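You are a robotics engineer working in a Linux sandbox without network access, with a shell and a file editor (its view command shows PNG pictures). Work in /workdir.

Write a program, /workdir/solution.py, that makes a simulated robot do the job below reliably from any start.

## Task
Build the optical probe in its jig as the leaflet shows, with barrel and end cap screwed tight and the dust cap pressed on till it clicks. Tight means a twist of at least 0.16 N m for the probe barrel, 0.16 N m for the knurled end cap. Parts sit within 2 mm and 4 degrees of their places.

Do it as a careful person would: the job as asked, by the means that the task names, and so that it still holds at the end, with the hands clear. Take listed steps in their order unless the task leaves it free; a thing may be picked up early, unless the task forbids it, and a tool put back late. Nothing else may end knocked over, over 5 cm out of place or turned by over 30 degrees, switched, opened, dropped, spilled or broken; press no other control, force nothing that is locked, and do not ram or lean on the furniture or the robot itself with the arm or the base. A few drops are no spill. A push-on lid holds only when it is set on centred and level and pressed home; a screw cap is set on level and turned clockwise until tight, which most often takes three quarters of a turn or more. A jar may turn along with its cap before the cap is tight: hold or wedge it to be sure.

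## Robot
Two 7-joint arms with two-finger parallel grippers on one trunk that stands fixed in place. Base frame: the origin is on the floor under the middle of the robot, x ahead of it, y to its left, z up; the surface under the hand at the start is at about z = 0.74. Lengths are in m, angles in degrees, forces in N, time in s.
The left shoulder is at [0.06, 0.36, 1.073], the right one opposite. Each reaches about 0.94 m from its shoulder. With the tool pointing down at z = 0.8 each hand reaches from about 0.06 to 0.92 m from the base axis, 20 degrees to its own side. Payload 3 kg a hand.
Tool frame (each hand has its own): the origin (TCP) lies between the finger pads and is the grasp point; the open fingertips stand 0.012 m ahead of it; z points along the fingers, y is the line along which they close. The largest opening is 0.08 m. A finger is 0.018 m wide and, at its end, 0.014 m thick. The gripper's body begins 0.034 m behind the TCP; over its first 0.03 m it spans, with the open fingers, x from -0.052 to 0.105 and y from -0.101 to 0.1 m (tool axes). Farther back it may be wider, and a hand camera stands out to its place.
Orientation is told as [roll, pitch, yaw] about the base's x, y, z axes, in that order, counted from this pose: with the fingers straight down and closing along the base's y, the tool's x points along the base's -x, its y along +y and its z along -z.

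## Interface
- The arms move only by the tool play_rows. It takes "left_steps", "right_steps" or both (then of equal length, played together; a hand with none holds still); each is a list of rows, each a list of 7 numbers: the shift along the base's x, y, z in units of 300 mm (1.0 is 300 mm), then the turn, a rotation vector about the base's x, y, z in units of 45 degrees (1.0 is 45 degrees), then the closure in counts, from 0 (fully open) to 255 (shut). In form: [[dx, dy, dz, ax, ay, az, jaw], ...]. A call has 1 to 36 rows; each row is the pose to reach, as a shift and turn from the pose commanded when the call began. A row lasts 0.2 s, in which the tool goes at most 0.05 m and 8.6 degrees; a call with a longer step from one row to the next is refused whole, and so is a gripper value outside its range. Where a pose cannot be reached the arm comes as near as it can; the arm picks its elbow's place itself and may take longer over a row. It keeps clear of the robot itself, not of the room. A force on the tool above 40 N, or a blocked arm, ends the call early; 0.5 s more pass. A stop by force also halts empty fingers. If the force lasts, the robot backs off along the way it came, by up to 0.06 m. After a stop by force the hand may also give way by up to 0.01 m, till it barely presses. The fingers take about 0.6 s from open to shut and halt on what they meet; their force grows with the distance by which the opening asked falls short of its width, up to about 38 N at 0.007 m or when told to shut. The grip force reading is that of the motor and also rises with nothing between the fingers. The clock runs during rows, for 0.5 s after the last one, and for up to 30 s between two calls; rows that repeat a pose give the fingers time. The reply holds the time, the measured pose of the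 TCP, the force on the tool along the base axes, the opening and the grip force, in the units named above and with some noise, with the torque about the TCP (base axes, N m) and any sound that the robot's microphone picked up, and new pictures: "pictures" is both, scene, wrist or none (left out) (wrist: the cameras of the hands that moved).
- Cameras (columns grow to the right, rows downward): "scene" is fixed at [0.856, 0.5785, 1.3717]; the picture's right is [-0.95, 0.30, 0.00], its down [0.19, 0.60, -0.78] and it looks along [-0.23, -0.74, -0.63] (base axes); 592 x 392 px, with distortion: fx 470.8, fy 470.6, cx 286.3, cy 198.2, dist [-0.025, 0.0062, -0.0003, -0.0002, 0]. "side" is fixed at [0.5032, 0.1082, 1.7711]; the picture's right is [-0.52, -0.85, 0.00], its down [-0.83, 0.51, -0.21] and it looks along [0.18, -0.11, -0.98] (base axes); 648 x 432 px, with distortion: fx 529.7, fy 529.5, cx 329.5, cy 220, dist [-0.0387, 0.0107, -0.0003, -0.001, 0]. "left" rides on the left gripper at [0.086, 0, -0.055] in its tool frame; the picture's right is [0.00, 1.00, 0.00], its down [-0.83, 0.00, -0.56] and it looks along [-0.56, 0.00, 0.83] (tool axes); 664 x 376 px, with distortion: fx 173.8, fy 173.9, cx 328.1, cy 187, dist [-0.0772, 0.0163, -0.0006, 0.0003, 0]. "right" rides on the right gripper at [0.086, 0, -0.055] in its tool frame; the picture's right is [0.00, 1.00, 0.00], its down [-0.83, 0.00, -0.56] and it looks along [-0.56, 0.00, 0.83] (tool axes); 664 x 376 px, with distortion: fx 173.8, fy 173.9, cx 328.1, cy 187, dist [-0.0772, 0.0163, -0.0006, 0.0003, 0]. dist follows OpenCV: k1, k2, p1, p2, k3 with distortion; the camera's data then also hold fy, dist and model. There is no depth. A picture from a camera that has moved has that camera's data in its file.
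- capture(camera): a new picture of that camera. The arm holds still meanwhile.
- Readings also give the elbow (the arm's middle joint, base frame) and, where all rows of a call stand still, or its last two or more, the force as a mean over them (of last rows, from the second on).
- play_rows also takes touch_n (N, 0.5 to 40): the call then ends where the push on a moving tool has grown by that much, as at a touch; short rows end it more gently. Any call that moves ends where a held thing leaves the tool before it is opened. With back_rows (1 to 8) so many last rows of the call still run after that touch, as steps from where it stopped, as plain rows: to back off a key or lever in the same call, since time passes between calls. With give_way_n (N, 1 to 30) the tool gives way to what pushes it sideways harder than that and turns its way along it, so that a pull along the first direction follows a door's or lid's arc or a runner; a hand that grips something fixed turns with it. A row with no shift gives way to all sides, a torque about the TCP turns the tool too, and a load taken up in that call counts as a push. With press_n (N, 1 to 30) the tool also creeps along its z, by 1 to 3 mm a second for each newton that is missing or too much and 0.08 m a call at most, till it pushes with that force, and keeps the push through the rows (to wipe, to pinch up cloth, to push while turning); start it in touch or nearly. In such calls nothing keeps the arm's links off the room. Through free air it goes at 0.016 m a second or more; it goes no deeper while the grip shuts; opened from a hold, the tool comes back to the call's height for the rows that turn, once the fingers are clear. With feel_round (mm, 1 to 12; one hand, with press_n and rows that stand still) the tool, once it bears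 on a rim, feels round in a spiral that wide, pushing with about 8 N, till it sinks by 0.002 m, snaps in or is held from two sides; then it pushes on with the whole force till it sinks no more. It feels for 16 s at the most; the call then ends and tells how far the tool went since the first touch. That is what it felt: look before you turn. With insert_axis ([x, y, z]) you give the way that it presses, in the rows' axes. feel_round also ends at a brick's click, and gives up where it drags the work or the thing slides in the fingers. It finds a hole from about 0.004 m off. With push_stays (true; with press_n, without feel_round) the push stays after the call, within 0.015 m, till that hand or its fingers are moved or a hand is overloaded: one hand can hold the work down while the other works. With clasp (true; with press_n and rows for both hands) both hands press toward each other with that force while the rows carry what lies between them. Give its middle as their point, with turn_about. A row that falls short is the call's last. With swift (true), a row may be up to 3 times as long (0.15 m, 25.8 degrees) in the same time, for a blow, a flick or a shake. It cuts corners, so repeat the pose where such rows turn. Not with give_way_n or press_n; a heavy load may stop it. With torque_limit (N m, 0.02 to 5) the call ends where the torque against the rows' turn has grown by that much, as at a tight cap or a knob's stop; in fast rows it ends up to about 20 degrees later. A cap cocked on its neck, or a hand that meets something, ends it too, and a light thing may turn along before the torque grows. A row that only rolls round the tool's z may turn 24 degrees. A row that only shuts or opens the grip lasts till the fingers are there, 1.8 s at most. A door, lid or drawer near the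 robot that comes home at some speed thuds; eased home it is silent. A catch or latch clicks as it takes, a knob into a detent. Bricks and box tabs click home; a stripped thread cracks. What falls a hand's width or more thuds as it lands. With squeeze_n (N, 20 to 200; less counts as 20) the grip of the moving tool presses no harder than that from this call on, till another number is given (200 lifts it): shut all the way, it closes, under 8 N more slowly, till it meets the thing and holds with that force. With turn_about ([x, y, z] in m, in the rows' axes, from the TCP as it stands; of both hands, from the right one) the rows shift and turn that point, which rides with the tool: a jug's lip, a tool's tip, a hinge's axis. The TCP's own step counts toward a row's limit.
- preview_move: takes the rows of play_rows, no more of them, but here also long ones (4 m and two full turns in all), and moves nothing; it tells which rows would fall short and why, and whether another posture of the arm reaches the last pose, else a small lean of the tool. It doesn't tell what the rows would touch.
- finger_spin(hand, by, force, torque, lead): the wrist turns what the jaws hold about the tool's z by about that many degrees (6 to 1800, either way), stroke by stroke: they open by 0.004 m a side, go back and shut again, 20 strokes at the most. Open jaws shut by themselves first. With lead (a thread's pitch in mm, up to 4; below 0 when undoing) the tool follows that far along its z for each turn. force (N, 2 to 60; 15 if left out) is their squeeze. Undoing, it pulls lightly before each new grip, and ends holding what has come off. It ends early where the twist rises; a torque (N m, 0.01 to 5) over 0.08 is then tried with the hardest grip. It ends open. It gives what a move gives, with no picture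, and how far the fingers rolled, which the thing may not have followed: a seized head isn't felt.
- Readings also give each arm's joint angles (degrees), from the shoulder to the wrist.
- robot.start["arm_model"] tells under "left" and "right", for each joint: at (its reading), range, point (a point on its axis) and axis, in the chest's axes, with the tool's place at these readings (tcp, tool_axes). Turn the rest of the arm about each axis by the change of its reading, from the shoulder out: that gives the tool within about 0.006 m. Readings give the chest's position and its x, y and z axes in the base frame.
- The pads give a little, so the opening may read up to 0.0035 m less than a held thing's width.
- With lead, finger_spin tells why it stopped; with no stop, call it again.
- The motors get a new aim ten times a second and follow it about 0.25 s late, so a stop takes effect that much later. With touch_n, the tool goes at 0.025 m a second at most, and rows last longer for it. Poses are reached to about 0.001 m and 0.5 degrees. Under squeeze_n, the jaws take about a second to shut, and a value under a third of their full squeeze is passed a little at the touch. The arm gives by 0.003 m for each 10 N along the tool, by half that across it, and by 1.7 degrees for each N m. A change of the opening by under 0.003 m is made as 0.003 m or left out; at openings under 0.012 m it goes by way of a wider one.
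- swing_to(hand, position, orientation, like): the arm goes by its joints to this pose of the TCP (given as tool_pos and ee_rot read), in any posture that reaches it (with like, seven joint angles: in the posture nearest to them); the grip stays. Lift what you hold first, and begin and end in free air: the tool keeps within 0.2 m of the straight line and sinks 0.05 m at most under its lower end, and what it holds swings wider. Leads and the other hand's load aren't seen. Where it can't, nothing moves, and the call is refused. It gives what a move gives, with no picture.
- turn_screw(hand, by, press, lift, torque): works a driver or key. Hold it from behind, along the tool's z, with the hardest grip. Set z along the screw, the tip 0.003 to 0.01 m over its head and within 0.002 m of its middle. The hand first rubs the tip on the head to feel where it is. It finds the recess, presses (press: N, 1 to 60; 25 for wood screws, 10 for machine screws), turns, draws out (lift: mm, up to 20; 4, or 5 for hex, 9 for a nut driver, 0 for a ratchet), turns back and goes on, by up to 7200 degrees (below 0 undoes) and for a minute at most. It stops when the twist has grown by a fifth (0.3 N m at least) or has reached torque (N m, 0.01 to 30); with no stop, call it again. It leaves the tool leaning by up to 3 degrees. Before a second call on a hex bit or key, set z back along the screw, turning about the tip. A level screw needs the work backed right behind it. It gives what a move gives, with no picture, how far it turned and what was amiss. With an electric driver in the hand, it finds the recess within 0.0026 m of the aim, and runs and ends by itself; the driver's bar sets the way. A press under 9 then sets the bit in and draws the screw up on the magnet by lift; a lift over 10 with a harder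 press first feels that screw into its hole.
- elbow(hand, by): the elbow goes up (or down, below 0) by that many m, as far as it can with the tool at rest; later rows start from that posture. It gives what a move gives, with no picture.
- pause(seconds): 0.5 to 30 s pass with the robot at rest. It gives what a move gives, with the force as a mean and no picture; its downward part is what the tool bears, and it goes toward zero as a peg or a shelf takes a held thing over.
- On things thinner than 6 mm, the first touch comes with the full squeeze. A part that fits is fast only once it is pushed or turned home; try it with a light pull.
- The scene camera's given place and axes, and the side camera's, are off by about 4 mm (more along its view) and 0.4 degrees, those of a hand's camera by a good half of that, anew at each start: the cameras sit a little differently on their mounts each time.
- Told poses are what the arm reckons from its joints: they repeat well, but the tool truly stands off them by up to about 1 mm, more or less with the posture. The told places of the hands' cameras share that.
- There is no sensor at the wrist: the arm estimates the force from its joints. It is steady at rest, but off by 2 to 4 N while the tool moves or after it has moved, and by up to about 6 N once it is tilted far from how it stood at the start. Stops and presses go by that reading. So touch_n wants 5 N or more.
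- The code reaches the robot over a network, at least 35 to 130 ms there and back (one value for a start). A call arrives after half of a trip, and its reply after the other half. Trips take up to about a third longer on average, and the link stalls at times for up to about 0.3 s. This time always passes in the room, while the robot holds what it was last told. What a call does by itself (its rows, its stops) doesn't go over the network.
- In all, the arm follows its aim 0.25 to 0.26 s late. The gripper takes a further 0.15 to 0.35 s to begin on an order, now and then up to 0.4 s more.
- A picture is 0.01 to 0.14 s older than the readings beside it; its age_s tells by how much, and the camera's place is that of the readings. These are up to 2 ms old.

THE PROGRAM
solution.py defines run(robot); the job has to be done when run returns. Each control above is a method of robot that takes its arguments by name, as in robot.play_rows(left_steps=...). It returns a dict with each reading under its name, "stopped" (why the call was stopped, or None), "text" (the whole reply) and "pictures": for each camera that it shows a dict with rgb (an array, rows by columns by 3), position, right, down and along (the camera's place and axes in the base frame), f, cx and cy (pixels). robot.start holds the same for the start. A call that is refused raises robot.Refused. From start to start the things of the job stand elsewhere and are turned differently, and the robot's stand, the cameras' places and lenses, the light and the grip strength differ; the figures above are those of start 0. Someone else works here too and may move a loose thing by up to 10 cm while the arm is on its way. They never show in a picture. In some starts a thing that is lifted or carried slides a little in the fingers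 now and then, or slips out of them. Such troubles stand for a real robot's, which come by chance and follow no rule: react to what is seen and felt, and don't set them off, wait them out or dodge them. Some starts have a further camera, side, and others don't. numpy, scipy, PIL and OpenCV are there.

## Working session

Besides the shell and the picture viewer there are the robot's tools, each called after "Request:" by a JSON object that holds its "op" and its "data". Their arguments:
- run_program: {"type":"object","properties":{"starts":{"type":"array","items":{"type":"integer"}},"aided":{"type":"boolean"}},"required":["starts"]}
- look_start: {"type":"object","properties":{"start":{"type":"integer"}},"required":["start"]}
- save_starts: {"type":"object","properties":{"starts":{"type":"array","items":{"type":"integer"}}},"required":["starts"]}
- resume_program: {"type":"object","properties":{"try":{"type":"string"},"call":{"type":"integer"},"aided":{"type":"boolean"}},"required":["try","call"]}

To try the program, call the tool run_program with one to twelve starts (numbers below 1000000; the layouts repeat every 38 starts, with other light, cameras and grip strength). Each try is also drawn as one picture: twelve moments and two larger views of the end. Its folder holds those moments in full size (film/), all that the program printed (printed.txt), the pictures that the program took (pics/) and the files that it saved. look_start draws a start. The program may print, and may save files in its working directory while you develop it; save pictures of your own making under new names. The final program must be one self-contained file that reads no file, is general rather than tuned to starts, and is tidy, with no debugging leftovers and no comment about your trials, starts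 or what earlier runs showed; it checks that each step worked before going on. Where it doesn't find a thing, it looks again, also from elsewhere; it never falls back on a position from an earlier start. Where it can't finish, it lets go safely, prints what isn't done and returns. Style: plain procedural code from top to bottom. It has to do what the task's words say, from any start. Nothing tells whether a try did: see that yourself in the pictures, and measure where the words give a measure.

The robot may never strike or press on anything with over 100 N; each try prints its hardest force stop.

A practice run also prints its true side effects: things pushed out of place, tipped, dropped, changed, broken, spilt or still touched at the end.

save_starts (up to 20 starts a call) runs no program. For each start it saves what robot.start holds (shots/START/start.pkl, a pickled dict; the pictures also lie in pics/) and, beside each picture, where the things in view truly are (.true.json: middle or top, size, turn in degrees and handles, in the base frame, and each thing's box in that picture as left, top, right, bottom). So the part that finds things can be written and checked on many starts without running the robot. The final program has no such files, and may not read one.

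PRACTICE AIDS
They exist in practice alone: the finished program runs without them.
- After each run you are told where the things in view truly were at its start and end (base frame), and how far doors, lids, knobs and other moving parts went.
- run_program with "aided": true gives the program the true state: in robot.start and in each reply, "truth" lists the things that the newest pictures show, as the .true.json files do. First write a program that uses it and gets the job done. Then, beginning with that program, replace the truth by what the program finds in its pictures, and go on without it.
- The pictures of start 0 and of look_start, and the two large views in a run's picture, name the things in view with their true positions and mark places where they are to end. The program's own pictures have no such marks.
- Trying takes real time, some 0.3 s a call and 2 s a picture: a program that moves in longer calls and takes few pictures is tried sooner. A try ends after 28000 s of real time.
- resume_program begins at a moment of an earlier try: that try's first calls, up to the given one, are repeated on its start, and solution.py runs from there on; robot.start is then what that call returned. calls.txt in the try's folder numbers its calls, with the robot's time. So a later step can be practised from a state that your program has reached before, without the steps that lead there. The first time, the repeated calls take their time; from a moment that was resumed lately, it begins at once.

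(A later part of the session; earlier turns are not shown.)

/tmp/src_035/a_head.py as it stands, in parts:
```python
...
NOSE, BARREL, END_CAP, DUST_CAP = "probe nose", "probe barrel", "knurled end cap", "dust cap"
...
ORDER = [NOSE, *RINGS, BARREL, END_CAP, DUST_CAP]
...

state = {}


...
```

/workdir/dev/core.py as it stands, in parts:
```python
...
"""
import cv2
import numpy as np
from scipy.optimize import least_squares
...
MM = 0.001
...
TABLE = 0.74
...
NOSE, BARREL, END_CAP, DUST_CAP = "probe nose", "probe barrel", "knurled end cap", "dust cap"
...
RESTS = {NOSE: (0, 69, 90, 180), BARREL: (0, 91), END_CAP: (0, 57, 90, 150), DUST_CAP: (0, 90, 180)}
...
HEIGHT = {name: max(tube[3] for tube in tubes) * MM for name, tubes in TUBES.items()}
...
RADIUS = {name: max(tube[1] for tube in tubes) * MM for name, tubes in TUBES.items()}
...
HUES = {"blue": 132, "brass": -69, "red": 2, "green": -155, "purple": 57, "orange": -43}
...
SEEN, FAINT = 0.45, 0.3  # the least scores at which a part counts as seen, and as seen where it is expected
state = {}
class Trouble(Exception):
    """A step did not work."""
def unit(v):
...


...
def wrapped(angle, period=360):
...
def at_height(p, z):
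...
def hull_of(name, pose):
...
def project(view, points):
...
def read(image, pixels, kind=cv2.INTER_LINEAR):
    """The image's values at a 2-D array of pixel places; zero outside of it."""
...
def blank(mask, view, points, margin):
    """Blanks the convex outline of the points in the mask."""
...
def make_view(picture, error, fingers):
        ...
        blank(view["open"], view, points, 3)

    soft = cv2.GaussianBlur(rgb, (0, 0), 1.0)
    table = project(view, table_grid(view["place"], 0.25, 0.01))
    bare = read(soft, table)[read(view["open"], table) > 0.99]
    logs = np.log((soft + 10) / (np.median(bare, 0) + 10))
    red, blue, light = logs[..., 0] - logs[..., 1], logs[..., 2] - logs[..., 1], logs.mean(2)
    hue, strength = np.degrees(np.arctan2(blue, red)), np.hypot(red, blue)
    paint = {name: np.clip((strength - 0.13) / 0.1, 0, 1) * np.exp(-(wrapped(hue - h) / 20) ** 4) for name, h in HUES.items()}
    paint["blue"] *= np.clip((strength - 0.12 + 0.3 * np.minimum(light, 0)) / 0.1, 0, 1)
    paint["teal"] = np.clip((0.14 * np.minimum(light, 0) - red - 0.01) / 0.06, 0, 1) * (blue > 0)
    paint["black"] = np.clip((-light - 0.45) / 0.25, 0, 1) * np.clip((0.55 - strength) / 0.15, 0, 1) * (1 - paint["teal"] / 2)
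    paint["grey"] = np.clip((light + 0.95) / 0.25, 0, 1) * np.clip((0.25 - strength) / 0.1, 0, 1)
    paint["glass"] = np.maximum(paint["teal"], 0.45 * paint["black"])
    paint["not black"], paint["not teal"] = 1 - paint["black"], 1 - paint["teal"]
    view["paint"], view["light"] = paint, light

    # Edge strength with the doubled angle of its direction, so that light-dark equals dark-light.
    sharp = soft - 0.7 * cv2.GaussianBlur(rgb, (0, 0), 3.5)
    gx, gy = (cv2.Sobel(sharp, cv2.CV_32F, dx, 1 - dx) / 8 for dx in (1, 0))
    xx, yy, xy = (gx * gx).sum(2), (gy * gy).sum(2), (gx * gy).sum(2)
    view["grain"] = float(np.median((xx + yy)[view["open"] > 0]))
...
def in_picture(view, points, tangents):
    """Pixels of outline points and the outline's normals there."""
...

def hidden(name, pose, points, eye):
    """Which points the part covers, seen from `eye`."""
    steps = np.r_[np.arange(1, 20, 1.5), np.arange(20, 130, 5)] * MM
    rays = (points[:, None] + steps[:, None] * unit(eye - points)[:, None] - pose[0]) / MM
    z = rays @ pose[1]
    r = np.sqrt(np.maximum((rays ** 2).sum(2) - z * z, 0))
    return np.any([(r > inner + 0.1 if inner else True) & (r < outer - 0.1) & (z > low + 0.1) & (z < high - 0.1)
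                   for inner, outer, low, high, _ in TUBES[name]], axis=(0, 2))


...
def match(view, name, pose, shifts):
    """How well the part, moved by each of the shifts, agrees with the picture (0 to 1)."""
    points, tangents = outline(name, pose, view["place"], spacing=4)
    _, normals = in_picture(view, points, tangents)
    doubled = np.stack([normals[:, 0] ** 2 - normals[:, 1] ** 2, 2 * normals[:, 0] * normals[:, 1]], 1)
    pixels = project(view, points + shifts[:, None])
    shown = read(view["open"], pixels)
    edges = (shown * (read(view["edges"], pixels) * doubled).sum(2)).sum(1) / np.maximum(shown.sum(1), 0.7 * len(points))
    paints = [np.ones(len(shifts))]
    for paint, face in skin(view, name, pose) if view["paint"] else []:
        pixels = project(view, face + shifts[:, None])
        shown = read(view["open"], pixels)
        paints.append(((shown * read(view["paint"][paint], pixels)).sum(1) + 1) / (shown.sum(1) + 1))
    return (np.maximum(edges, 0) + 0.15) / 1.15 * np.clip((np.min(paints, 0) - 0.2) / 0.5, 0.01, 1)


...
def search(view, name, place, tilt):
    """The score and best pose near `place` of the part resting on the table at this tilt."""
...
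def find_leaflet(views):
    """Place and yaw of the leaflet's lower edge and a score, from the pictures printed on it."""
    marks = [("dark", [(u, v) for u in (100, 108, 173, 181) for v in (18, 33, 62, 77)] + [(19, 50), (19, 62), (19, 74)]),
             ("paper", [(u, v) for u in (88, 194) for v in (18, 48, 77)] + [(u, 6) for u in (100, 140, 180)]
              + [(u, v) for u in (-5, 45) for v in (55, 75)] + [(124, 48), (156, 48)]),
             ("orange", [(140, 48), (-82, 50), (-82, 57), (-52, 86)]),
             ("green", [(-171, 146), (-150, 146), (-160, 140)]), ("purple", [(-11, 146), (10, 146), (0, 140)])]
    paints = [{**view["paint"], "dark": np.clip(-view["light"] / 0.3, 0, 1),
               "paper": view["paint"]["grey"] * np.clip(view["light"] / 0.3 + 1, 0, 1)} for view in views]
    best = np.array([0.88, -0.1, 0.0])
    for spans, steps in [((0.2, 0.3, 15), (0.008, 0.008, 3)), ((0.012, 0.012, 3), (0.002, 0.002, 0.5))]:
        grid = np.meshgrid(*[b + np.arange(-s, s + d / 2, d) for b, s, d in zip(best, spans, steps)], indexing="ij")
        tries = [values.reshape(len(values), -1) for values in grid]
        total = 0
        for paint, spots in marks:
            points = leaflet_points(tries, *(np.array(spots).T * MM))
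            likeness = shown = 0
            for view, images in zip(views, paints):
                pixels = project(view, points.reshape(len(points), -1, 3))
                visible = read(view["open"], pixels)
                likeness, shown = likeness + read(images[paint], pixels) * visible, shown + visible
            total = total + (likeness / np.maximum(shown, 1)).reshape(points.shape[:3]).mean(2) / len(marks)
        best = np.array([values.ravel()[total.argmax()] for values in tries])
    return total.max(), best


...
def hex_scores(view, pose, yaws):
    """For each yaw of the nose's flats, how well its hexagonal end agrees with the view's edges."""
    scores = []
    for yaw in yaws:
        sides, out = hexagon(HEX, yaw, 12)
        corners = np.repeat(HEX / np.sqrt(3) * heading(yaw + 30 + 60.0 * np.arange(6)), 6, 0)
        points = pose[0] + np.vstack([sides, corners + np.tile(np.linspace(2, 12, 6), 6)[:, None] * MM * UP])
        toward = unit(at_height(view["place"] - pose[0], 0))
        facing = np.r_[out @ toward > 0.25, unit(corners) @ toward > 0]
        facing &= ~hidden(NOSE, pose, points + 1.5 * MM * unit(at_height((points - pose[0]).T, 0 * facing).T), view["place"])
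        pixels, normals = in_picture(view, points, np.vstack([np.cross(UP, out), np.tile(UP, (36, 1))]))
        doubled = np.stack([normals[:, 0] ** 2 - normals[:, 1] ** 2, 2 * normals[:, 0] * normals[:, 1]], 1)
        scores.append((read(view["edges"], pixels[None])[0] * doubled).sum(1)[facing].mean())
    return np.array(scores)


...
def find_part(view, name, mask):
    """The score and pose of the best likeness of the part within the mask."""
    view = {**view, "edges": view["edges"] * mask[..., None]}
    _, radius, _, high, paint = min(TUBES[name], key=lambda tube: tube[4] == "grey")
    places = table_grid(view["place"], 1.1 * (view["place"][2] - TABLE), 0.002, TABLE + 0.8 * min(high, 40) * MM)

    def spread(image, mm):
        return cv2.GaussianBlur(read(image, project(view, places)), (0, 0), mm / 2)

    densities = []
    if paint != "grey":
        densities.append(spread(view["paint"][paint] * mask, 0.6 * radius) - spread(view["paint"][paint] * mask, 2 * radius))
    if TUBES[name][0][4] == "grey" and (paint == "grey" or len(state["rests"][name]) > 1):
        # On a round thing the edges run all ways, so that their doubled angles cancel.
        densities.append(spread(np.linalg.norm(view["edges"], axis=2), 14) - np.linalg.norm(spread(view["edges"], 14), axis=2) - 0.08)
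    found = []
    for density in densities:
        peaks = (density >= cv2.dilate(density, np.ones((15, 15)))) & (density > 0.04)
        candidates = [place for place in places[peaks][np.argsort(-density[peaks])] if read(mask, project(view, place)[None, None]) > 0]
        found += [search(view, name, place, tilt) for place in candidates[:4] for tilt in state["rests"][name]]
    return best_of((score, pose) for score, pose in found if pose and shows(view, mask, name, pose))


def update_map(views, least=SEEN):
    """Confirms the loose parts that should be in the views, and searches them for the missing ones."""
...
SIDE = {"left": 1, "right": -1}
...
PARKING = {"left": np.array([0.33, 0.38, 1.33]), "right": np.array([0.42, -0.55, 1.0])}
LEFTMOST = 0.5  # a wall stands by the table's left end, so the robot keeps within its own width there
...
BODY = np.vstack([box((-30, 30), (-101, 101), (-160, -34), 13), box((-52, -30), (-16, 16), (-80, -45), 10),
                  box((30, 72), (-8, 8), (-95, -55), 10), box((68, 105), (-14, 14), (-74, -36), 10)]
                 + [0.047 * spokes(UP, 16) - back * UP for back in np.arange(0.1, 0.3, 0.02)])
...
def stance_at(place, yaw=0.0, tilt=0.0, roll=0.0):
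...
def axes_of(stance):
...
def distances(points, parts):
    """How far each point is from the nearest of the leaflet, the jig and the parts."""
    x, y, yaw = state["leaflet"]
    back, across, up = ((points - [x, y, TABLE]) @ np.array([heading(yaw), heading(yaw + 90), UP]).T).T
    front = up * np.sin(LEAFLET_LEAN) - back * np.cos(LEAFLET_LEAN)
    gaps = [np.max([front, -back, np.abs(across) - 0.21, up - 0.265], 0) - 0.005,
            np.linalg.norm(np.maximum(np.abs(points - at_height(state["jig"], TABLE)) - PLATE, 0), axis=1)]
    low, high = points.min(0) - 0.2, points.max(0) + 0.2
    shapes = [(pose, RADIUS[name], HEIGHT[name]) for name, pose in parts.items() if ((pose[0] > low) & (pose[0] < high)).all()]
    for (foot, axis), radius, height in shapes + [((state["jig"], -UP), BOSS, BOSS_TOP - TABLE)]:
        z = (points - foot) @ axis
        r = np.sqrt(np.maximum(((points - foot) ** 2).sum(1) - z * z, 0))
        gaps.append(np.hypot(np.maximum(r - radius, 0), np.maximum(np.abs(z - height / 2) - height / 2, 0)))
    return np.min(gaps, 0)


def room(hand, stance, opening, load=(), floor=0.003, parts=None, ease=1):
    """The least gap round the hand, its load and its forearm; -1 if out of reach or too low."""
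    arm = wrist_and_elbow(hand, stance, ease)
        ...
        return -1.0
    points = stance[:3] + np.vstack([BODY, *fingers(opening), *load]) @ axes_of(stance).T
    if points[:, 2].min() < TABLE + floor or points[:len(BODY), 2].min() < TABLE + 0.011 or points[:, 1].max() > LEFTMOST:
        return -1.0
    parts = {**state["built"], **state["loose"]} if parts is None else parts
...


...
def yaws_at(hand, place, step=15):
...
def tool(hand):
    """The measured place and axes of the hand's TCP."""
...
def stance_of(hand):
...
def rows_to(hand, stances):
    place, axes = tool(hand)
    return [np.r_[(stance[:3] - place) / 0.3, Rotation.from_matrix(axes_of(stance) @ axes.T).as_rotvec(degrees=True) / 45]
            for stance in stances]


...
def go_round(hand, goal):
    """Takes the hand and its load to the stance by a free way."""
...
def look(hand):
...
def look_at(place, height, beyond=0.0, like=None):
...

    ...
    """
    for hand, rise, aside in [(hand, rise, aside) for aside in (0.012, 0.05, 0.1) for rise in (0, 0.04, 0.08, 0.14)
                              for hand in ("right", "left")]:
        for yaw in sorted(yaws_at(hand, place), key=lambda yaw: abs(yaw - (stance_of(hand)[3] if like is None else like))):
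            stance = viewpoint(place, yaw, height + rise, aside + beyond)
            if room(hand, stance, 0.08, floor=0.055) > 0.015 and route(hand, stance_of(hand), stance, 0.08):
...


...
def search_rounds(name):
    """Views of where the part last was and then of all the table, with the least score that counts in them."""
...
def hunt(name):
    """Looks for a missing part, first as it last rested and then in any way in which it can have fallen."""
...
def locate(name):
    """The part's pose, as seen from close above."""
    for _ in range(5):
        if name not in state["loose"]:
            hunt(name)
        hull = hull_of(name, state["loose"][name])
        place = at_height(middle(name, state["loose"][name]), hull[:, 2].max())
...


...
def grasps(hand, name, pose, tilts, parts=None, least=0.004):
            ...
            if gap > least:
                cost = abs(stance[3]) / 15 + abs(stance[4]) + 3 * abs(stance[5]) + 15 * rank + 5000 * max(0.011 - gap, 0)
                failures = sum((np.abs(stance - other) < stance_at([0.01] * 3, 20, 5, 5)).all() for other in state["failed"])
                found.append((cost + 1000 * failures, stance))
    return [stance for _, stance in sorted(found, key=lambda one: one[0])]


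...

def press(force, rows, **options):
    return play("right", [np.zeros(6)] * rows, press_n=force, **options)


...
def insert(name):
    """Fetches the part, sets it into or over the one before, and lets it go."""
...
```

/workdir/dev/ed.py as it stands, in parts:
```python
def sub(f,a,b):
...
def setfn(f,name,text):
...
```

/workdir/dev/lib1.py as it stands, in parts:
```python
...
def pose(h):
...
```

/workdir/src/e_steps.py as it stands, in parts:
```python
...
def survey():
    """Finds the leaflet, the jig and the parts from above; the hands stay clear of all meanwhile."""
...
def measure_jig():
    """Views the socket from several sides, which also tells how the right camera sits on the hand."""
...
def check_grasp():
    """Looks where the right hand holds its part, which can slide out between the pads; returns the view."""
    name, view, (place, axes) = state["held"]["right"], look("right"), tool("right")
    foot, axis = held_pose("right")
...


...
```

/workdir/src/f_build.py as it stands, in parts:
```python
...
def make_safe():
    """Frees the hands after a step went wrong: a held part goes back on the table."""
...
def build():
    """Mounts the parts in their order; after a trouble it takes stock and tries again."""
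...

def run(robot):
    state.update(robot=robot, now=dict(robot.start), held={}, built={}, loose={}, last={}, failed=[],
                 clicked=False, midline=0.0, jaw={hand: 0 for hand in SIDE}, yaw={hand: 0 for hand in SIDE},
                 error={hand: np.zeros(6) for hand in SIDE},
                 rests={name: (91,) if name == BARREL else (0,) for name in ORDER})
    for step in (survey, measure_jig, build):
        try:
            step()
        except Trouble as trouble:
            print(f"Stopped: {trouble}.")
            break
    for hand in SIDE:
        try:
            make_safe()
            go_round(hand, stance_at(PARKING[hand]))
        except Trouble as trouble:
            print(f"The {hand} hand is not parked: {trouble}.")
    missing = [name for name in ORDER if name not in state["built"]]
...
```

```bash
cd /workdir && grep -hE "PH|no look" runs/040_*/log.txt | cut -c14-150
```

```text
PH pressure ring 0.37 [0.65 0.04 0.76] close 0.19 shows True  search 0.00
PH pressure ring 0.32 [0.37 0.01 0.75] close 0.14 shows True  search 0.00
PH probe nose 0.30 [0.62 0.05 0.76] close 0.21 shows True  search 0.00
PH knurled end cap 0.33 [0.62 0.05 0.76] close 0.18 shows True  search 0.00
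PH knurled end cap 0.31 [ 0.48 -0.21  0.76] close 0.37 shows True  search 0.19
PH pressure ring 0.38 [0.62 0.18 0.76] close 0.14 shows True  search 0.00
PH pressure ring 0.35 [ 0.59 -0.21  0.76] close 0.20 shows True  search 0.31
PH pressure ring 0.62 [ 0.37 -0.71  0.76] close 0.13 shows True  search 0.44
PH pressure ring 0.33 [ 0.64 -0.17  0.76] close 0.25 shows True  search 0.00
PH probe nose 0.37 [ 0.36 -0.71  0.76] close 0.22 shows True  search 0.43
PH knurled end cap 0.35 [ 0.72 -0.7   0.76] close 0.13 shows True  search 0.28
PH knurled end cap 0.31 [ 0.43 -0.7   0.76] close 0.13 shows True  search 0.31
```

```bash
cd /workdir && python3 - <<'P'
import sys; sys.path.insert(0,'dev')
from ed import *
setfn('src/e_steps.py','hunt','''def hunt(name, misses):
    """Looks for a missing part, as it last rested or else fallen over, but not at places where it was mistaken."""
    for views, faintest in search_rounds(name):
        for view, hull in product(views, misses):
            blank(view["open"], view, hull, 5)
        for rests, least in [(state["rests"][name], SEEN), (RESTS[name], faintest)]:
            state["rests"][name] = rests
            update_map(views, least)
            if name in state["loose"]:
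                return
    raise Trouble(f"the {name} was not found")
''')
sub('src/e_steps.py','''    for _ in range(5):
        if name not in state["loose"]:
            hunt(name)
''','''    misses = []
    for _ in range(6):
        if name not in state["loose"]:
            hunt(name, misses)
            misses.append(hull_of(name, state["loose"][name]))
''')
sub('src/e_steps.py','''    for hand, rise, aside in [(hand, rise, aside) for aside in (0.012, 0.05, 0.1) for rise in (0, 0.04, 0.08, 0.14)
                              for hand in ("right", "left")]:''','''    for aside, rise, hand in product((0.012, 0.05, 0.1), (0, 0.04, 0.08, 0.14), ("right", "left")):''')
sub('src/a_head.py','''import cv2
''','''from itertools import product

import cv2
''')
sub('src/f_build.py','def press(force, rows, **options):','def press(force, rows, **options):')
P
dev/build.sh; awk 'length>120 {print FILENAME": "FNR": "length}' src/*.py; python3 -m pyflakes dev/core.py 2>&1 | head
```

```text
src/b_pictures.py: 52: 126
src/b_pictures.py: 55: 126
src/b_pictures.py: 155: 121
src/c_finding.py: 53: 121
src/c_finding.py: 142: 125
src/c_finding.py: 185: 125
src/c_finding.py: 188: 134
src/c_finding.py: 192: 136
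src/d_arms.py: 68: 127
src/d_arms.py: 82: 122
src/d_arms.py: 130: 122
src/e_steps.py: 40: 123
src/e_steps.py: 147: 121
src/e_steps.py: 148: 125
python3.13: No module named pyflakes
```

```bash
cd /workdir && python3 - <<'P'
import sys; sys.path.insert(0,'dev')
from ed import *
b,c,d,e='src/b_pictures.py','src/c_finding.py','src/d_arms.py','src/e_steps.py'
sub(b,'''    paint = {name: np.clip((strength - 0.13) / 0.1, 0, 1) * np.exp(-(wrapped(hue - h) / 20) ** 4) for name, h in HUES.items()}
''','''    coloured = np.clip((strength - 0.13) / 0.1, 0, 1)
    paint = {name: coloured * np.exp(-(wrapped(hue - own) / 20) ** 4) for name, own in HUES.items()}
''')
sub(b,'''    paint["black"] = np.clip((-light - 0.45) / 0.25, 0, 1) * np.clip((0.55 - strength) / 0.15, 0, 1) * (1 - paint["teal"] / 2)
''','''    paint["black"] = np.clip((-light - 0.45) / 0.25, 0, 1) * np.clip((0.55 - strength) / 0.15, 0, 1)
    paint["black"] *= 1 - paint["teal"] / 2
''')
sub(b,'''    edges = (shown * (read(view["edges"], pixels) * doubled).sum(2)).sum(1) / np.maximum(shown.sum(1), 0.7 * len(points))
''','''    agreement = (read(view["edges"], pixels) * doubled).sum(2)
    edges = (shown * agreement).sum(1) / np.maximum(shown.sum(1), 0.7 * len(points))
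''')
sub(b,'''    _, normals = in_picture(view, points, tangents)
    doubled = np.stack([normals[:, 0] ** 2 - normals[:, 1] ** 2, 2 * normals[:, 0] * normals[:, 1]], 1)
''','''    _, normals = in_picture(view, points, tangents)
''')
sub(b,'''(read(view["edges"], pixels) * doubled).sum(2)''','''(read(view["edges"], pixels) * doubled(normals)).sum(2)''')
sub(b,'''def hidden(name''','''def doubled(normals):
    """The directions at twice the angles of these, as a view keeps its edges."""
    return np.stack([normals[:, 0] ** 2 - normals[:, 1] ** 2, 2 * normals[:, 0] * normals[:, 1]], 1)


def hidden(name''')
sub(c,'''        doubled = np.stack([normals[:, 0] ** 2 - normals[:, 1] ** 2, 2 * normals[:, 0] * normals[:, 1]], 1)
        scores.append((read(view["edges"], pixels[None])[0] * doubled).sum(1)[facing].mean())''','''        scores.append((read(view["edges"], pixels[None])[0] * doubled(normals)).sum(1)[facing].mean())''')
sub(c,'''    marks = [("dark", [(u, v) for u in (100, 108, 173, 181) for v in (18, 33, 62, 77)] + [(19, 50), (19, 62), (19, 74)]),
''','''    marks = [("dark", [(u, v) for u in (100, 108, 173, 181) for v in (18, 33, 62, 77)]
              + [(19, 50), (19, 62), (19, 74)]),
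''')
sub(c,'''        facing &= ~hidden(NOSE, pose, points + 1.5 * MM * unit(at_height((points - pose[0]).T, 0 * facing).T), view["place"])
''','''        facing &= ~hidden(NOSE, pose, points + 1.5 * MM * unit((points - pose[0]) * [1, 1, 0]), view["place"])
''')
sub(c,'''        densities.append(spread(view["paint"][paint] * mask, 0.6 * radius) - spread(view["paint"][paint] * mask, 2 * radius))
''','''        painted = view["paint"][paint] * mask
        densities.append(spread(painted, 0.6 * radius) - spread(painted, 2 * radius))
''')
sub(c,'''        densities.append(spread(np.linalg.norm(view["edges"], axis=2), 14) - np.linalg.norm(spread(view["edges"], 14), axis=2) - 0.08)
''','''        straight = np.linalg.norm(spread(view["edges"], 14), axis=2)
        densities.append(spread(np.linalg.norm(view["edges"], axis=2), 14) - straight - 0.08)
''')
sub(c,'''        candidates = [place for place in places[peaks][np.argsort(-density[peaks])] if read(mask, project(view, place)[None, None]) > 0]
        found += [search(view, name, place, tilt) for place in candidates[:4] for tilt in state["rests"][name]]
''','''        peaks &= read(mask, project(view, places)) > 0
        candidates = places[peaks][np.argsort(-density[peaks])[:4]]
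        found += [search(view, name, place, tilt) for place in candidates for tilt in state["rests"][name]]
''')
sub(d,'''    shapes = [(pose, RADIUS[name], HEIGHT[name]) for name, pose in parts.items() if ((pose[0] > low) & (pose[0] < high)).all()]
''','''    shapes = [(pose, RADIUS[name], HEIGHT[name]) for name, pose in parts.items()
              if ((pose[0] > low) & (pose[0] < high)).all()]
''')
sub(d,'''    if points[:, 2].min() < TABLE + floor or points[:len(BODY), 2].min() < TABLE + 0.011 or points[:, 1].max() > LEFTMOST:
''','''    heights = points[:, 2] - TABLE
    if heights.min() < floor or heights[:len(BODY)].min() < 0.011 or points[:, 1].max() > LEFTMOST:
''')
sub(d,'''    return [np.r_[(stance[:3] - place) / 0.3, Rotation.from_matrix(axes_of(stance) @ axes.T).as_rotvec(degrees=True) / 45]
            for stance in stances]
''','''    turns = [Rotation.from_matrix(axes_of(stance) @ axes.T).as_rotvec(degrees=True) for stance in stances]
    return [np.r_[(stance[:3] - place) / 0.3, turn / 45] for stance, turn in zip(stances, turns)]
''')
sub(e,'''        for yaw in sorted(yaws_at(hand, place), key=lambda yaw: abs(yaw - (stance_of(hand)[3] if like is None else like))):
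''','''        wanted = stance_of(hand)[3] if like is None else like
        for yaw in sorted(yaws_at(hand, place), key=lambda yaw: abs(yaw - wanted)):
''')
sub(e,'''                cost = abs(stance[3]) / 15 + abs(stance[4]) + 3 * abs(stance[5]) + 15 * rank + 5000 * max(0.011 - gap, 0)
                failures = sum((np.abs(stance - other) < stance_at([0.01] * 3, 20, 5, 5)).all() for other in state["failed"])
''','''                cost = np.abs(stance[3:]) @ [1 / 15, 1, 3] + 15 * rank + 5000 * max(0.011 - gap, 0)
                failures = sum((np.abs(stance - other) < [0.01, 0.01, 0.01, 20, 5, 5]).all()
                               for other in state["failed"])
''')
P
dev/build.sh; awk 'length>120 {print FILENAME": "FNR": "length}' src/*.py
python3 - <<'P'
import ast,re
src=open('/workdir/dev/core.py').read(); t=ast.parse(src)
names=[n.name for n in t.body if isinstance(n,(ast.FunctionDef,ast.ClassDef))]+[x.id for n in t.body if isinstance(n,ast.Assign) for tt in n.targets for x in ast.walk(tt) if isinstance(x,ast.Name)]
for n in names:
    if len(re.findall(r'\b%s\b'%n,src))<2: print('unused',n)
for f in t.body:
    if isinstance(f,ast.FunctionDef):
        st={x.id for x in ast.walk(f) if isinstance(x,ast.Name) and isinstance(x.ctx,ast.Store)}|{a.arg for a in f.args.args}
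        ld={x.id for x in ast.walk(f) if isinstance(x,ast.Name) and isinstance(x.ctx,ast.Load)}
        if st-ld-{'_'}: print(f.name,st-ld-{'_'})
P
export OMP_NUM_THREADS=1; python3 dev/phantom.py runs/037_start21
```

```text
check_grasp {'place'}
037_start21 probenos 0.31 [0.62 0.04] t180 endcap 0.32 [0.62 0.05] t150 pressrin 0.47 [ 0.67 -0.06] t90
```

```bash
cd /workdir && python3 - <<'P'
import sys; sys.path.insert(0,'dev')
from ed import *
sub('src/e_steps.py','''name, view, (place, axes) = state["held"]["right"], look("right"), tool("right")''','''name, view, axes = state["held"]["right"], look("right"), tool("right")[1]''')
setfn('src/f_build.py','run','''def run(robot):
    state.clear()
    state.update(robot=robot, now=dict(robot.start), held={}, built={}, loose={}, last={}, failed=[],
                 clicked=False, midline=0.0, jaw={hand: 0 for hand in SIDE}, yaw={hand: 0 for hand in SIDE},
                 error={hand: np.zeros(6) for hand in SIDE},
                 rests={name: (91,) if name == BARREL else (0,) for name in ORDER})
    try:
        survey()
        measure_jig()
        build()
    except Trouble as trouble:
        print(f"Stopped: {trouble}.")
    if "jig" in state:
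        park()
    missing = [name for name in ORDER if name not in state["built"]]
    print("Not done: " + ", ".join(missing) + "." if missing else "The probe is built.")
''')
sub('src/f_build.py','def run(robot):','''def park():
    """Empties the hands and takes them away from the work."""
    for hand in SIDE:
        try:
            make_safe()
            go_round(hand, stance_at(PARKING[hand]))
        except Trouble as trouble:
            print(f"The {hand} hand is not parked: {trouble}.")


def run(robot):''')
sub('src/a_head.py','''state = {}
''','''# What the program knows as it goes, above all:
#   now: the newest readings; jig, socket yaw, leaflet: where those were found
#   loose, built: the poses of the parts on the table and in the jig; held, grasp: the part in a hand
#   last, rests: where a missing part was and how it may lie; failed: stances that did not work
#   error, midline: how the cameras sit on the hands, and where the right one shows the middle of the jaws
state = {}
''')
P
dev/build.sh
```

```text
(no output)
```

Request:
{"op": "run_program", "data": {"starts": [34,35,36,37,116,118,121,126,147,200,300,400], "aided": true}}

```text
start 34: the program ran to its end; ended at 604 s after 261 calls; force stops 0; side effects: none; picture: runs/041_start34/film.png
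truly, at the start (base frame, m): probe nose middle [0.689, -0.235, 0.764], turned 10.0 degrees; blue lens cell middle [0.613, -0.211, 0.751], turned 34.0 degrees; spacer tube middle [0.533, 0.031, 0.753], turned 24.0 degrees; red aperture stop middle [0.537, -0.328, 0.749], turned -156.0 degrees; green lens cell middle [0.67, 0.213, 0.75], turned 132.0 degrees; black baffle ring middle [0.504, -0.131, 0.749], turned 79.0 degrees; purple filter cell middle [0.476, 0.247, 0.749], turned 90.0 degrees; pressure ring middle [0.7, -0.343, 0.749], turned 132.0 degrees; probe barrel middle [0.675, 0.097, 0.765], turned -96.0 degrees; knurled end cap middle [0.447, -0.038, 0.757], turned 92.0 degrees; dust cap middle [0.729, -0.112, 0.75], turned 83.0 degrees
truly, at the end (base frame, m): probe nose middle [0.678, -0.311, 0.764], turned 6.0 degrees; blue lens cell middle [0.613, -0.211, 0.751], turned 34.0 degrees; spacer tube middle [0.533, 0.031, 0.753], turned 24.0 degrees; red aperture stop middle [0.537, -0.328, 0.749], turned -156.0 degrees; green lens cell middle [0.67, 0.213, 0.75], turned 132.0 degrees; black baffle ring middle [0.504, -0.131, 0.749], turned 79.0 degrees; purple filter cell middle [0.476, 0.247, 0.749], turned 90.0 degrees; pressure ring middle [0.71, -0.367, 0.749], turned 108.0 degrees; probe barrel middle [0.675, 0.097, 0.765], turned -96.0 degrees; knurled end cap middle [0.447, -0.038, 0.757], turned 92.0 degrees; dust cap middle [0.601, -0.29, 0.75], turned 70.0 degrees
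While mounting the probe nose: the probe nose slipped out of the fingers.
While mounting the probe nose: the probe nose is no longer where it was.
While mounting the probe nose: the probe nose is not between the fingers.
While mounting the probe nose: the probe nose is not between the fingers.
While mounting the probe nose: the probe nose is not between the fingers.
While mounting the probe nose: the probe nose is not between the fingers.
While mounting the probe nose: the probe nose is not between the fingers.
While mounting the probe nose: the probe nose is not between the fingers.
Not done: probe nose, blue lens cell, spacer tube, red aperture stop, green lens cell, black baffle ring, purple filter cell, pressure ring, probe barrel, knurled end cap, dust cap.

start 35: the program ran to its end; ended at 884 s after 395 calls; force stops 0; side effects: none; picture: runs/041_start35/film.png
truly, at the start (base frame, m): probe nose middle [0.569, 0.035, 0.764], turned -152.0 degrees; blue lens cell middle [0.584, -0.213, 0.751], turned 14.0 degrees; spacer tube middle [0.749, -0.028, 0.753], turned -114.0 degrees; red aperture stop middle [0.463, -0.159, 0.749], turned 166.0 degrees; green lens cell middle [0.761, 0.116, 0.75], turned -176.0 degrees; black baffle ring middle [0.384, -0.435, 0.749], turned 9.0 degrees; purple filter cell middle [0.686, 0.082, 0.749], turned -63.0 degrees; pressure ring middle [0.436, -0.058, 0.749], turned 50.0 degrees; probe barrel middle [0.535, 0.307, 0.765], turned -109.0 degrees; knurled end cap middle [0.686, -0.324, 0.757], turned 121.0 degrees; dust cap middle [0.625, -0.361, 0.75], turned 167.0 degrees; probe leaflet middle [0.907, -0.141, 0.873], turned -93.0 degrees
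truly, at the end (base frame, m): probe nose middle [0.61, -0.1, 0.776], turned -150.0 degrees; blue lens cell middle [0.611, -0.1, 0.806], turned -33.0 degrees; spacer tube middle [0.611, -0.1, 0.824], turned -110.0 degrees; red aperture stop middle [0.611, -0.1, 0.84], turned 167.0 degrees; green lens cell middle [0.611, -0.1, 0.853], turned -165.0 degrees; black baffle ring middle [0.61, -0.1, 0.867], turned 6.0 degrees; purple filter cell middle [0.61, -0.1, 0.879], turned -70.0 degrees; pressure ring middle [0.61, -0.101, 0.892], turned 54.0 degrees; probe barrel middle [0.61, -0.1, 0.85], turned 74.0 degrees; knurled end cap middle [0.61, -0.1, 0.919], turned 115.0 degrees; dust cap middle [0.61, -0.1, 0.934], turned 167.0 degrees
The probe is built.

start 36: the program ran to its end; ended at 1135 s after 502 calls; force stops 0; side effects: none; picture: runs/041_start36/film.png
truly, at the start (base frame, m): probe nose middle [0.769, -0.005, 0.764], turned 79.0 degrees; blue lens cell middle [0.564, -0.242, 0.751], turned -95.0 degrees; spacer tube middle [0.711, 0.237, 0.753], turned -161.0 degrees; red aperture stop middle [0.772, -0.406, 0.749], turned -168.0 degrees; green lens cell middle [0.782, 0.114, 0.75], turned 38.0 degrees; black baffle ring middle [0.677, -0.26, 0.749], turned 113.0 degrees; purple filter cell middle [0.589, -0.131, 0.749], turned -15.0 degrees; pressure ring middle [0.832, -0.179, 0.749], turned -35.0 degrees; probe barrel middle [0.648, 0.049, 0.765], turned 119.0 degrees; knurled end cap middle [0.838, -0.294, 0.757], turned 66.0 degrees; dust cap middle [0.607, -0.375, 0.75], turned -82.0 degrees
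truly, at the end (base frame, m): probe nose middle [0.71, -0.15, 0.776], turned 90.0 degrees; blue lens cell middle [0.71, -0.15, 0.806], turned -94.0 degrees; spacer tube middle [0.711, -0.151, 0.824], turned -64.0 degrees; red aperture stop middle [0.71, -0.151, 0.84], turned -164.0 degrees; green lens cell middle [0.71, -0.15, 0.853], turned 63.0 degrees; black baffle ring middle [0.71, -0.151, 0.867], turned 75.0 degrees; purple filter cell middle [0.71, -0.15, 0.879], turned -9.0 degrees; pressure ring middle [0.711, -0.151, 0.892], turned -47.0 degrees; probe barrel middle [0.71, -0.15, 0.85], turned -45.0 degrees; knurled end cap middle [0.71, -0.15, 0.919], turned 62.0 degrees; dust cap middle [0.71, -0.15, 0.934], turned -79.0 degrees
While mounting the spacer tube: the spacer tube slipped out of the fingers.
While mounting the knurled end cap: the knurled end cap slipped out of the fingers.
The probe is built.

start 37: the program ran to its end; ended at 858 s after 403 calls; force stops 0; side effects: none; picture: runs/041_start37/film.png
truly, at the start (base frame, m): probe nose middle [0.845, 0.083, 0.764], turned 95.0 degrees; blue lens cell middle [0.754, -0.176, 0.751], turned 108.0 degrees; spacer tube middle [0.55, -0.288, 0.753], turned -23.0 degrees; red aperture stop middle [0.572, -0.461, 0.749], turned 61.0 degrees; green lens cell middle [0.616, 0.103, 0.75], turned -19.0 degrees; black baffle ring middle [0.787, -0.514, 0.749], turned 16.0 degrees; purple filter cell middle [0.718, -0.076, 0.749], turned 101.0 degrees; pressure ring middle [0.78, -0.285, 0.749], turned 14.0 degrees; probe barrel middle [0.5, -0.091, 0.765], turned 113.0 degrees; knurled end cap middle [0.469, -0.276, 0.757], turned 54.0 degrees; dust cap middle [0.577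, 0.012, 0.75], turned -163.0 degrees; probe leaflet middle [0.956, -0.26, 0.873], turned -90.0 degrees
truly, at the end (base frame, m): probe nose middle [0.66, -0.2, 0.776], turned 91.0 degrees; blue lens cell middle [0.66, -0.2, 0.806], turned 140.0 degrees; red aperture stop middle [0.659, -0.2, 0.84], turned 59.0 degrees; green lens cell middle [0.66, -0.2, 0.853], turned -12.0 degrees; black baffle ring middle [0.66, -0.2, 0.867], turned 18.0 degrees; purple filter cell middle [0.659, -0.201, 0.879], turned 96.0 degrees; pressure ring middle [0.66, -0.201, 0.892], turned 12.0 degrees; probe barrel middle [0.66, -0.2, 0.85], turned -57.0 degrees; knurled end cap middle [0.66, -0.2, 0.919], turned 62.0 degrees; dust cap middle [0.66, -0.2, 0.934], turned -168.0 degrees
While mounting the probe nose: the left hand did not get there (stopped in row 11 (left hand): the arm was blocked (forearm on something outside); the commanded pose is now the measured one).
The probe is built.

start 116: the program ran to its end; ended at 867 s after 404 calls; force stops 0; side effects: none; picture: runs/041_start116/film.png
truly, at the start (base frame, m): probe nose middle [0.435, -0.245, 0.764], turned -156.0 degrees; blue lens cell middle [0.488, -0.407, 0.751], turned 138.0 degrees; spacer tube middle [0.644, 0.326, 0.753], turned 101.0 degrees; red aperture stop middle [0.541, -0.124, 0.749], turned 50.0 degrees; green lens cell middle [0.629, 0.187, 0.75], turned 83.0 degrees; black baffle ring middle [0.757, -0.183, 0.749], turned -142.0 degrees; purple filter cell middle [0.579, 0.049, 0.749], turned -103.0 degrees; pressure ring middle [0.715, -0.47, 0.749], turned -19.0 degrees; probe barrel middle [0.461, 0.0, 0.765], turned -162.0 degrees; knurled end cap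 middle [0.662, -0.26, 0.757], turned 156.0 degrees; dust cap middle [0.566, -0.293, 0.75], turned -170.0 degrees
truly, at the end (base frame, m): probe nose middle [0.66, -0.1, 0.776], turned -149.0 degrees; blue lens cell middle [0.66, -0.1, 0.806], turned 145.0 degrees; spacer tube middle [0.659, -0.1, 0.824], turned 121.0 degrees; red aperture stop middle [0.659, -0.1, 0.84], turned 54.0 degrees; green lens cell middle [0.659, -0.1, 0.853], turned 106.0 degrees; black baffle ring middle [0.66, -0.1, 0.867], turned -138.0 degrees; purple filter cell middle [0.66, -0.1, 0.879], turned -95.0 degrees; pressure ring middle [0.66, -0.1, 0.892], turned -20.0 degrees; probe barrel middle [0.66, -0.1, 0.85], turned 47.0 degrees; knurled end cap middle [0.66, -0.1, 0.919], turned 166.0 degrees; dust cap middle [0.66, -0.1, 0.934], turned -177.0 degrees
The probe is built.

start 118: the program ran to its end; ended at 891 s after 422 calls; force stops 0; side effects: none; picture: runs/041_start118/film.png
truly, at the start (base frame, m): probe nose middle [0.406, -0.058, 0.764], turned -148.0 degrees; blue lens cell middle [0.669, -0.25, 0.751], turned -19.0 degrees; spacer tube middle [0.474, 0.116, 0.753], turned -42.0 degrees; red aperture stop middle [0.678, -0.08, 0.749], turned -168.0 degrees; green lens cell middle [0.609, 0.183, 0.75], turned -141.0 degrees; black baffle ring middle [0.634, -0.35, 0.749], turned -102.0 degrees; purple filter cell middle [0.496, 0.267, 0.749], turned -38.0 degrees; pressure ring middle [0.761, -0.135, 0.749], turned -131.0 degrees; probe barrel middle [0.519, -0.076, 0.765], turned -111.0 degrees; knurled end cap middle [0.489, -0.267, 0.757], turned -161.0 degrees; dust cap middle [0.851, -0.306, 0.75], turned 140.0 degrees
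truly, at the end (base frame, m): probe nose middle [0.61, -0.1, 0.776], turned -150.0 degrees; blue lens cell middle [0.611, -0.1, 0.806], turned -14.0 degrees; spacer tube middle [0.611, -0.1, 0.824], turned -44.0 degrees; red aperture stop middle [0.611, -0.1, 0.84], turned -117.0 degrees; green lens cell middle [0.611, -0.1, 0.853], turned -138.0 degrees; black baffle ring middle [0.61, -0.1, 0.867], turned -103.0 degrees; purple filter cell middle [0.61, -0.1, 0.879], turned -31.0 degrees; pressure ring middle [0.61, -0.1, 0.892], turned -131.0 degrees; probe barrel middle [0.61, -0.1, 0.85], turned 34.0 degrees; knurled end cap middle [0.61, -0.1, 0.919], turned -159.0 degrees; dust cap middle [0.61, -0.1, 0.934], turned 150.0 degrees
The probe is built.

start 121: the program ran to its end; ended at 971 s after 448 calls; force stops 0; side effects: none; picture: runs/041_start121/film.png
truly, at the start (base frame, m): probe nose middle [0.484, -0.047, 0.764], turned 158.0 degrees; blue lens cell middle [0.798, -0.359, 0.751], turned -105.0 degrees; spacer tube middle [0.469, 0.194, 0.753], turned -52.0 degrees; red aperture stop middle [0.577, -0.426, 0.749], turned 148.0 degrees; green lens cell middle [0.712, 0.017, 0.75], turned 158.0 degrees; black baffle ring middle [0.729, -0.177, 0.749], turned -94.0 degrees; purple filter cell middle [0.544, 0.036, 0.749], turned -179.0 degrees; pressure ring middle [0.472, -0.219, 0.749], turned -109.0 degrees; probe barrel middle [0.701, 0.207, 0.765], turned 17.0 degrees; knurled end cap middle [0.724, -0.101, 0.757], turned -4.0 degrees; dust cap middle [0.561, -0.222, 0.75], turned 32.0 degrees; probe leaflet middle [0.882, -0.077, 0.873], turned -91.0 degrees
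truly, at the end (base frame, m): probe nose middle [0.61, -0.1, 0.776], turned 151.0 degrees; blue lens cell middle [0.61, -0.099, 0.806], turned -147.0 degrees; spacer tube middle [0.61, -0.1, 0.824], turned -45.0 degrees; red aperture stop middle [0.609, -0.1, 0.84], turned 156.0 degrees; green lens cell middle [0.609, -0.1, 0.853], turned 158.0 degrees; black baffle ring middle [0.609, -0.1, 0.867], turned -78.0 degrees; purple filter cell middle [0.609, -0.1, 0.879], turned -167.0 degrees; pressure ring middle [0.61, -0.1, 0.892], turned -114.0 degrees; probe barrel middle [0.61, -0.1, 0.85], turned 69.0 degrees; knurled end cap middle [0.61, -0.1, 0.919], turned -6.0 degrees; dust cap middle [0.61, -0.1, 0.934], turned 16.0 degrees
While mounting the blue lens cell: the blue lens cell slipped out of the fingers.
While mounting the purple filter cell: the purple filter cell slipped out of the fingers.
The probe is built.

start 126: the program ran to its end; ended at 908 s after 429 calls; force stops 0; side effects: none; picture: runs/041_start126/film.png
truly, at the start (base frame, m): probe nose middle [0.643, 0.037, 0.764], turned 101.0 degrees; blue lens cell middle [0.724, -0.296, 0.751], turned -175.0 degrees; spacer tube middle [0.639, -0.158, 0.753], turned -102.0 degrees; red aperture stop middle [0.606, -0.379, 0.749], turned 132.0 degrees; green lens cell middle [0.492, -0.054, 0.75], turned -137.0 degrees; black baffle ring middle [0.843, -0.151, 0.749], turned -97.0 degrees; purple filter cell middle [0.627, 0.126, 0.749], turned -21.0 degrees; pressure ring middle [0.544, -0.138, 0.749], turned 140.0 degrees; probe barrel middle [0.818, -0.042, 0.765], turned -5.0 degrees; knurled end cap middle [0.794, -0.268, 0.757], turned 172.0 degrees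; dust cap middle [0.642, -0.02, 0.75], turned 63.0 degrees
truly, at the end (base frame, m): probe nose middle [0.71, -0.15, 0.776], turned 90.0 degrees; blue lens cell middle [0.71, -0.15, 0.806], turned -178.0 degrees; spacer tube middle [0.71, -0.151, 0.824], turned -89.0 degrees; red aperture stop middle [0.71, -0.15, 0.84], turned 137.0 degrees; green lens cell middle [0.71, -0.15, 0.853], turned -141.0 degrees; black baffle ring middle [0.71, -0.15, 0.867], turned -96.0 degrees; purple filter cell middle [0.71, -0.15, 0.879], turned -15.0 degrees; pressure ring middle [0.71, -0.15, 0.892], turned 149.0 degrees; probe barrel middle [0.71, -0.15, 0.85], turned -117.0 degrees; knurled end cap middle [0.71, -0.15, 0.919], turned 162.0 degrees; dust cap middle [0.71, -0.15, 0.934], turned 56.0 degrees
While mounting the probe barrel: the hand met something beside the probe barrel.
The probe is built.

start 147: the program ran to its end; ended at 1182 s after 543 calls; force stops 0; side effects: none; picture: runs/041_start147/film.png
truly, at the start (base frame, m): probe nose middle [0.784, -0.011, 0.764], turned 155.0 degrees; blue lens cell middle [0.562, -0.189, 0.751], turned 58.0 degrees; spacer tube middle [0.657, 0.26, 0.753], turned 138.0 degrees; red aperture stop middle [0.771, -0.332, 0.749], turned -44.0 degrees; green lens cell middle [0.631, -0.139, 0.75], turned 91.0 degrees; black baffle ring middle [0.763, -0.431, 0.749], turned 123.0 degrees; purple filter cell middle [0.855, -0.201, 0.749], turned 64.0 degrees; pressure ring middle [0.767, -0.255, 0.749], turned 33.0 degrees; probe barrel middle [0.784, 0.129, 0.765], turned 11.0 degrees; knurled end cap middle [0.681, -0.277, 0.757], turned -102.0 degrees; dust cap middle [0.854, -0.1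, 0.75], turned 96.0 degrees
truly, at the end (base frame, m): probe nose middle [0.76, -0.15, 0.776], turned 150.0 degrees; blue lens cell middle [0.761, -0.15, 0.806], turned 56.0 degrees; spacer tube middle [0.761, -0.15, 0.824], turned -134.0 degrees; red aperture stop middle [0.761, -0.149, 0.84], turned -44.0 degrees; green lens cell middle [0.76, -0.15, 0.853], turned 86.0 degrees; black baffle ring middle [0.76, -0.15, 0.867], turned 133.0 degrees; purple filter cell middle [0.76, -0.15, 0.879], turned 141.0 degrees; pressure ring middle [0.76, -0.15, 0.892], turned -37.0 degrees; probe barrel middle [0.76, -0.15, 0.85], turned 51.0 degrees; knurled end cap middle [0.76, -0.15, 0.919], turned -99.0 degrees; dust cap middle [0.76, -0.15, 0.934], turned 68.0 degrees
While mounting the spacer tube: the spacer tube slipped out of the fingers.
While mounting the dust cap: the dust cap slipped out of the fingers.
While mounting the dust cap: the dust cap is not home.
The probe is built.

start 200: the program ran to its end; ended at 2616 s after 1042 calls; force stops 1, the hardest at 52 N; side effects: none; picture: runs/041_start200/film.png
truly, at the start (base frame, m): probe nose middle [0.52, 0.247, 0.764], turned 110.0 degrees; blue lens cell middle [0.428, -0.132, 0.751], turned -95.0 degrees; spacer tube middle [0.774, -0.007, 0.753], turned -16.0 degrees; red aperture stop middle [0.487, -0.339, 0.749], turned -80.0 degrees; green lens cell middle [0.533, -0.049, 0.75], turned 112.0 degrees; black baffle ring middle [0.708, -0.205, 0.749], turned 149.0 degrees; purple filter cell middle [0.544, 0.359, 0.749], turned 118.0 degrees; pressure ring middle [0.614, 0.057, 0.749], turned -37.0 degrees; probe barrel middle [0.732, 0.233, 0.765], turned 46.0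 degrees; knurled end cap middle [0.625, -0.29, 0.757], turned 86.0 degrees; dust cap middle [0.717, -0.289, 0.75], turned -103.0 degrees; probe leaflet middle [0.949, -0.002, 0.873], turned -89.0 degrees
truly, at the end (base frame, m): probe nose middle [0.397, -0.541, 0.765], turned -168.0 degrees; blue lens cell middle [0.39, -0.512, 0.764], turned 12.0 degrees; spacer tube middle [0.386, -0.494, 0.765], turned 13.0 degrees; green lens cell middle [0.38, -0.465, 0.765], turned -168.0 degrees; purple filter cell middle [0.374, -0.44, 0.764], turned -167.0 degrees; pressure ring middle [0.371, -0.428, 0.764], turned 13.0 degrees; probe barrel middle [0.381, -0.469, 0.765], turned 13.0 degrees; knurled end cap middle [0.366, -0.402, 0.765], turned 15.0 degrees; dust cap middle [0.362, -0.387, 0.765], turned -167.0 degrees
While mounting the black baffle ring: the black baffle ring is no longer where it was.
While mounting the purple filter cell: the purple filter cell slipped out of the fingers.
While mounting the dust cap: the dust cap is not home.
While mounting the dust cap: the right hand did not get there (stopped in row 16 (right hand): the held thing left the tool; the commanded pose is now the measured one).
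While mounting the knurled end cap: the knurled end cap is no longer where it was.
While mounting the pressure ring: the right hand did not get there (stopped in row 6 (right hand): the force on the tool passed its limit at 52 N (the readings are from after the stop); the commanded pose is now the measured one).
While mounting the purple filter cell: the purple filter cell was not found.
While mounting the black baffle ring: there is no way to take the dust cap.
While mounting the green lens cell: the green lens cell was not found.
While mounting the red aperture stop: the red aperture stop was not found.
While mounting the spacer tube: the spacer tube was not found.
While mounting the blue lens cell: the blue lens cell was not found.
While mounting the blue lens cell: the blue lens cell was not found.
While mounting the probe nose: the probe nose is no longer where it was.
While mounting the probe nose: there is no way to take the probe nose.
While mounting the probe nose: the probe nose is not home.
While mounting the probe nose: there is no way to take the dust cap.
While mounting the probe nose: the probe nose is not home.
While mounting the probe nose: the probe nose is no longer where it was.
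While mounting the probe nose: the probe nose is not home.
While mounting the probe nose: the probe nose is not home.
Not done: probe nose, blue lens cell, spacer tube, red aperture stop, green lens cell, black baffle ring, purple filter cell, pressure ring, probe barrel, knurled end cap, dust cap.

start 300: the program ran to its end; ended at 925 s after 421 calls; force stops 0; side effects: none; picture: runs/041_start300/film.png
truly, at the start (base frame, m): probe nose middle [0.689, -0.235, 0.764], turned 10.0 degrees; blue lens cell middle [0.613, -0.211, 0.751], turned 34.0 degrees; spacer tube middle [0.533, 0.031, 0.753], turned 24.0 degrees; red aperture stop middle [0.537, -0.328, 0.749], turned -156.0 degrees; green lens cell middle [0.67, 0.213, 0.75], turned 132.0 degrees; black baffle ring middle [0.504, -0.131, 0.749], turned 79.0 degrees; purple filter cell middle [0.476, 0.247, 0.749], turned 90.0 degrees; pressure ring middle [0.7, -0.343, 0.749], turned 132.0 degrees; probe barrel middle [0.675, 0.097, 0.765], turned -96.0 degrees; knurled end cap middle [0.447, -0.038, 0.757], turned 92.0 degrees; dust cap middle [0.729, -0.112, 0.75], turned 83.0 degrees
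truly, at the end (base frame, m): probe nose middle [0.61, -0.1, 0.776], turned 30.0 degrees; spacer tube middle [0.611, -0.1, 0.824], turned 16.0 degrees; green lens cell middle [0.61, -0.1, 0.853], turned 138.0 degrees; black baffle ring middle [0.61, -0.1, 0.867], turned 78.0 degrees; purple filter cell middle [0.611, -0.1, 0.879], turned 94.0 degrees; probe barrel middle [0.61, -0.1, 0.85], turned 136.0 degrees; knurled end cap middle [0.61, -0.1, 0.919], turned 97.0 degrees; dust cap middle [0.61, -0.1, 0.934], turned 77.0 degrees
While mounting the probe nose: the probe nose slipped out of the fingers.
While mounting the spacer tube: the spacer tube is no longer where it was.
While mounting the green lens cell: the green lens cell slipped out of the fingers.
The probe is built.

start 400: the program ran to its end; ended at 848 s after 389 calls; force stops 0; side effects: none; picture: runs/041_start400/film.png
truly, at the start (base frame, m): probe nose middle [0.699, 0.089, 0.764], turned -97.0 degrees; blue lens cell middle [0.727, -0.332, 0.751], turned -9.0 degrees; spacer tube middle [0.641, 0.017, 0.753], turned 60.0 degrees; red aperture stop middle [0.466, -0.323, 0.749], turned 86.0 degrees; green lens cell middle [0.718, -0.187, 0.75], turned 80.0 degrees; black baffle ring middle [0.645, -0.224, 0.749], turned 72.0 degrees; purple filter cell middle [0.654, 0.274, 0.749], turned 43.0 degrees; pressure ring middle [0.439, -0.073, 0.749], turned -54.0 degrees; probe barrel middle [0.551, 0.155, 0.765], turned -80.0 degrees; knurled end cap middle [0.78, -0.41, 0.757], turned 60.0 degrees; dust cap middle [0.74, -0.25, 0.75], turned -117.0 degrees; probe leaflet middle [0.893, -0.108, 0.873], turned -85.0 degrees
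truly, at the end (base frame, m): probe nose middle [0.61, -0.1, 0.776], turned -90.0 degrees; blue lens cell middle [0.61, -0.1, 0.806], turned -13.0 degrees; spacer tube middle [0.611, -0.1, 0.824], turned 44.0 degrees; red aperture stop middle [0.611, -0.1, 0.84], turned 80.0 degrees; green lens cell middle [0.611, -0.1, 0.853], turned 80.0 degrees; black baffle ring middle [0.61, -0.1, 0.867], turned 90.0 degrees; purple filter cell middle [0.61, -0.1, 0.879], turned 51.0 degrees; pressure ring middle [0.611, -0.1, 0.892], turned -60.0 degrees; probe barrel middle [0.61, -0.1, 0.85], turned 146.0 degrees; knurled end cap middle [0.61, -0.1, 0.919], turned 64.0 degrees; dust cap middle [0.61, -0.1, 0.934], turned -111.0 degrees
The probe is built.
```

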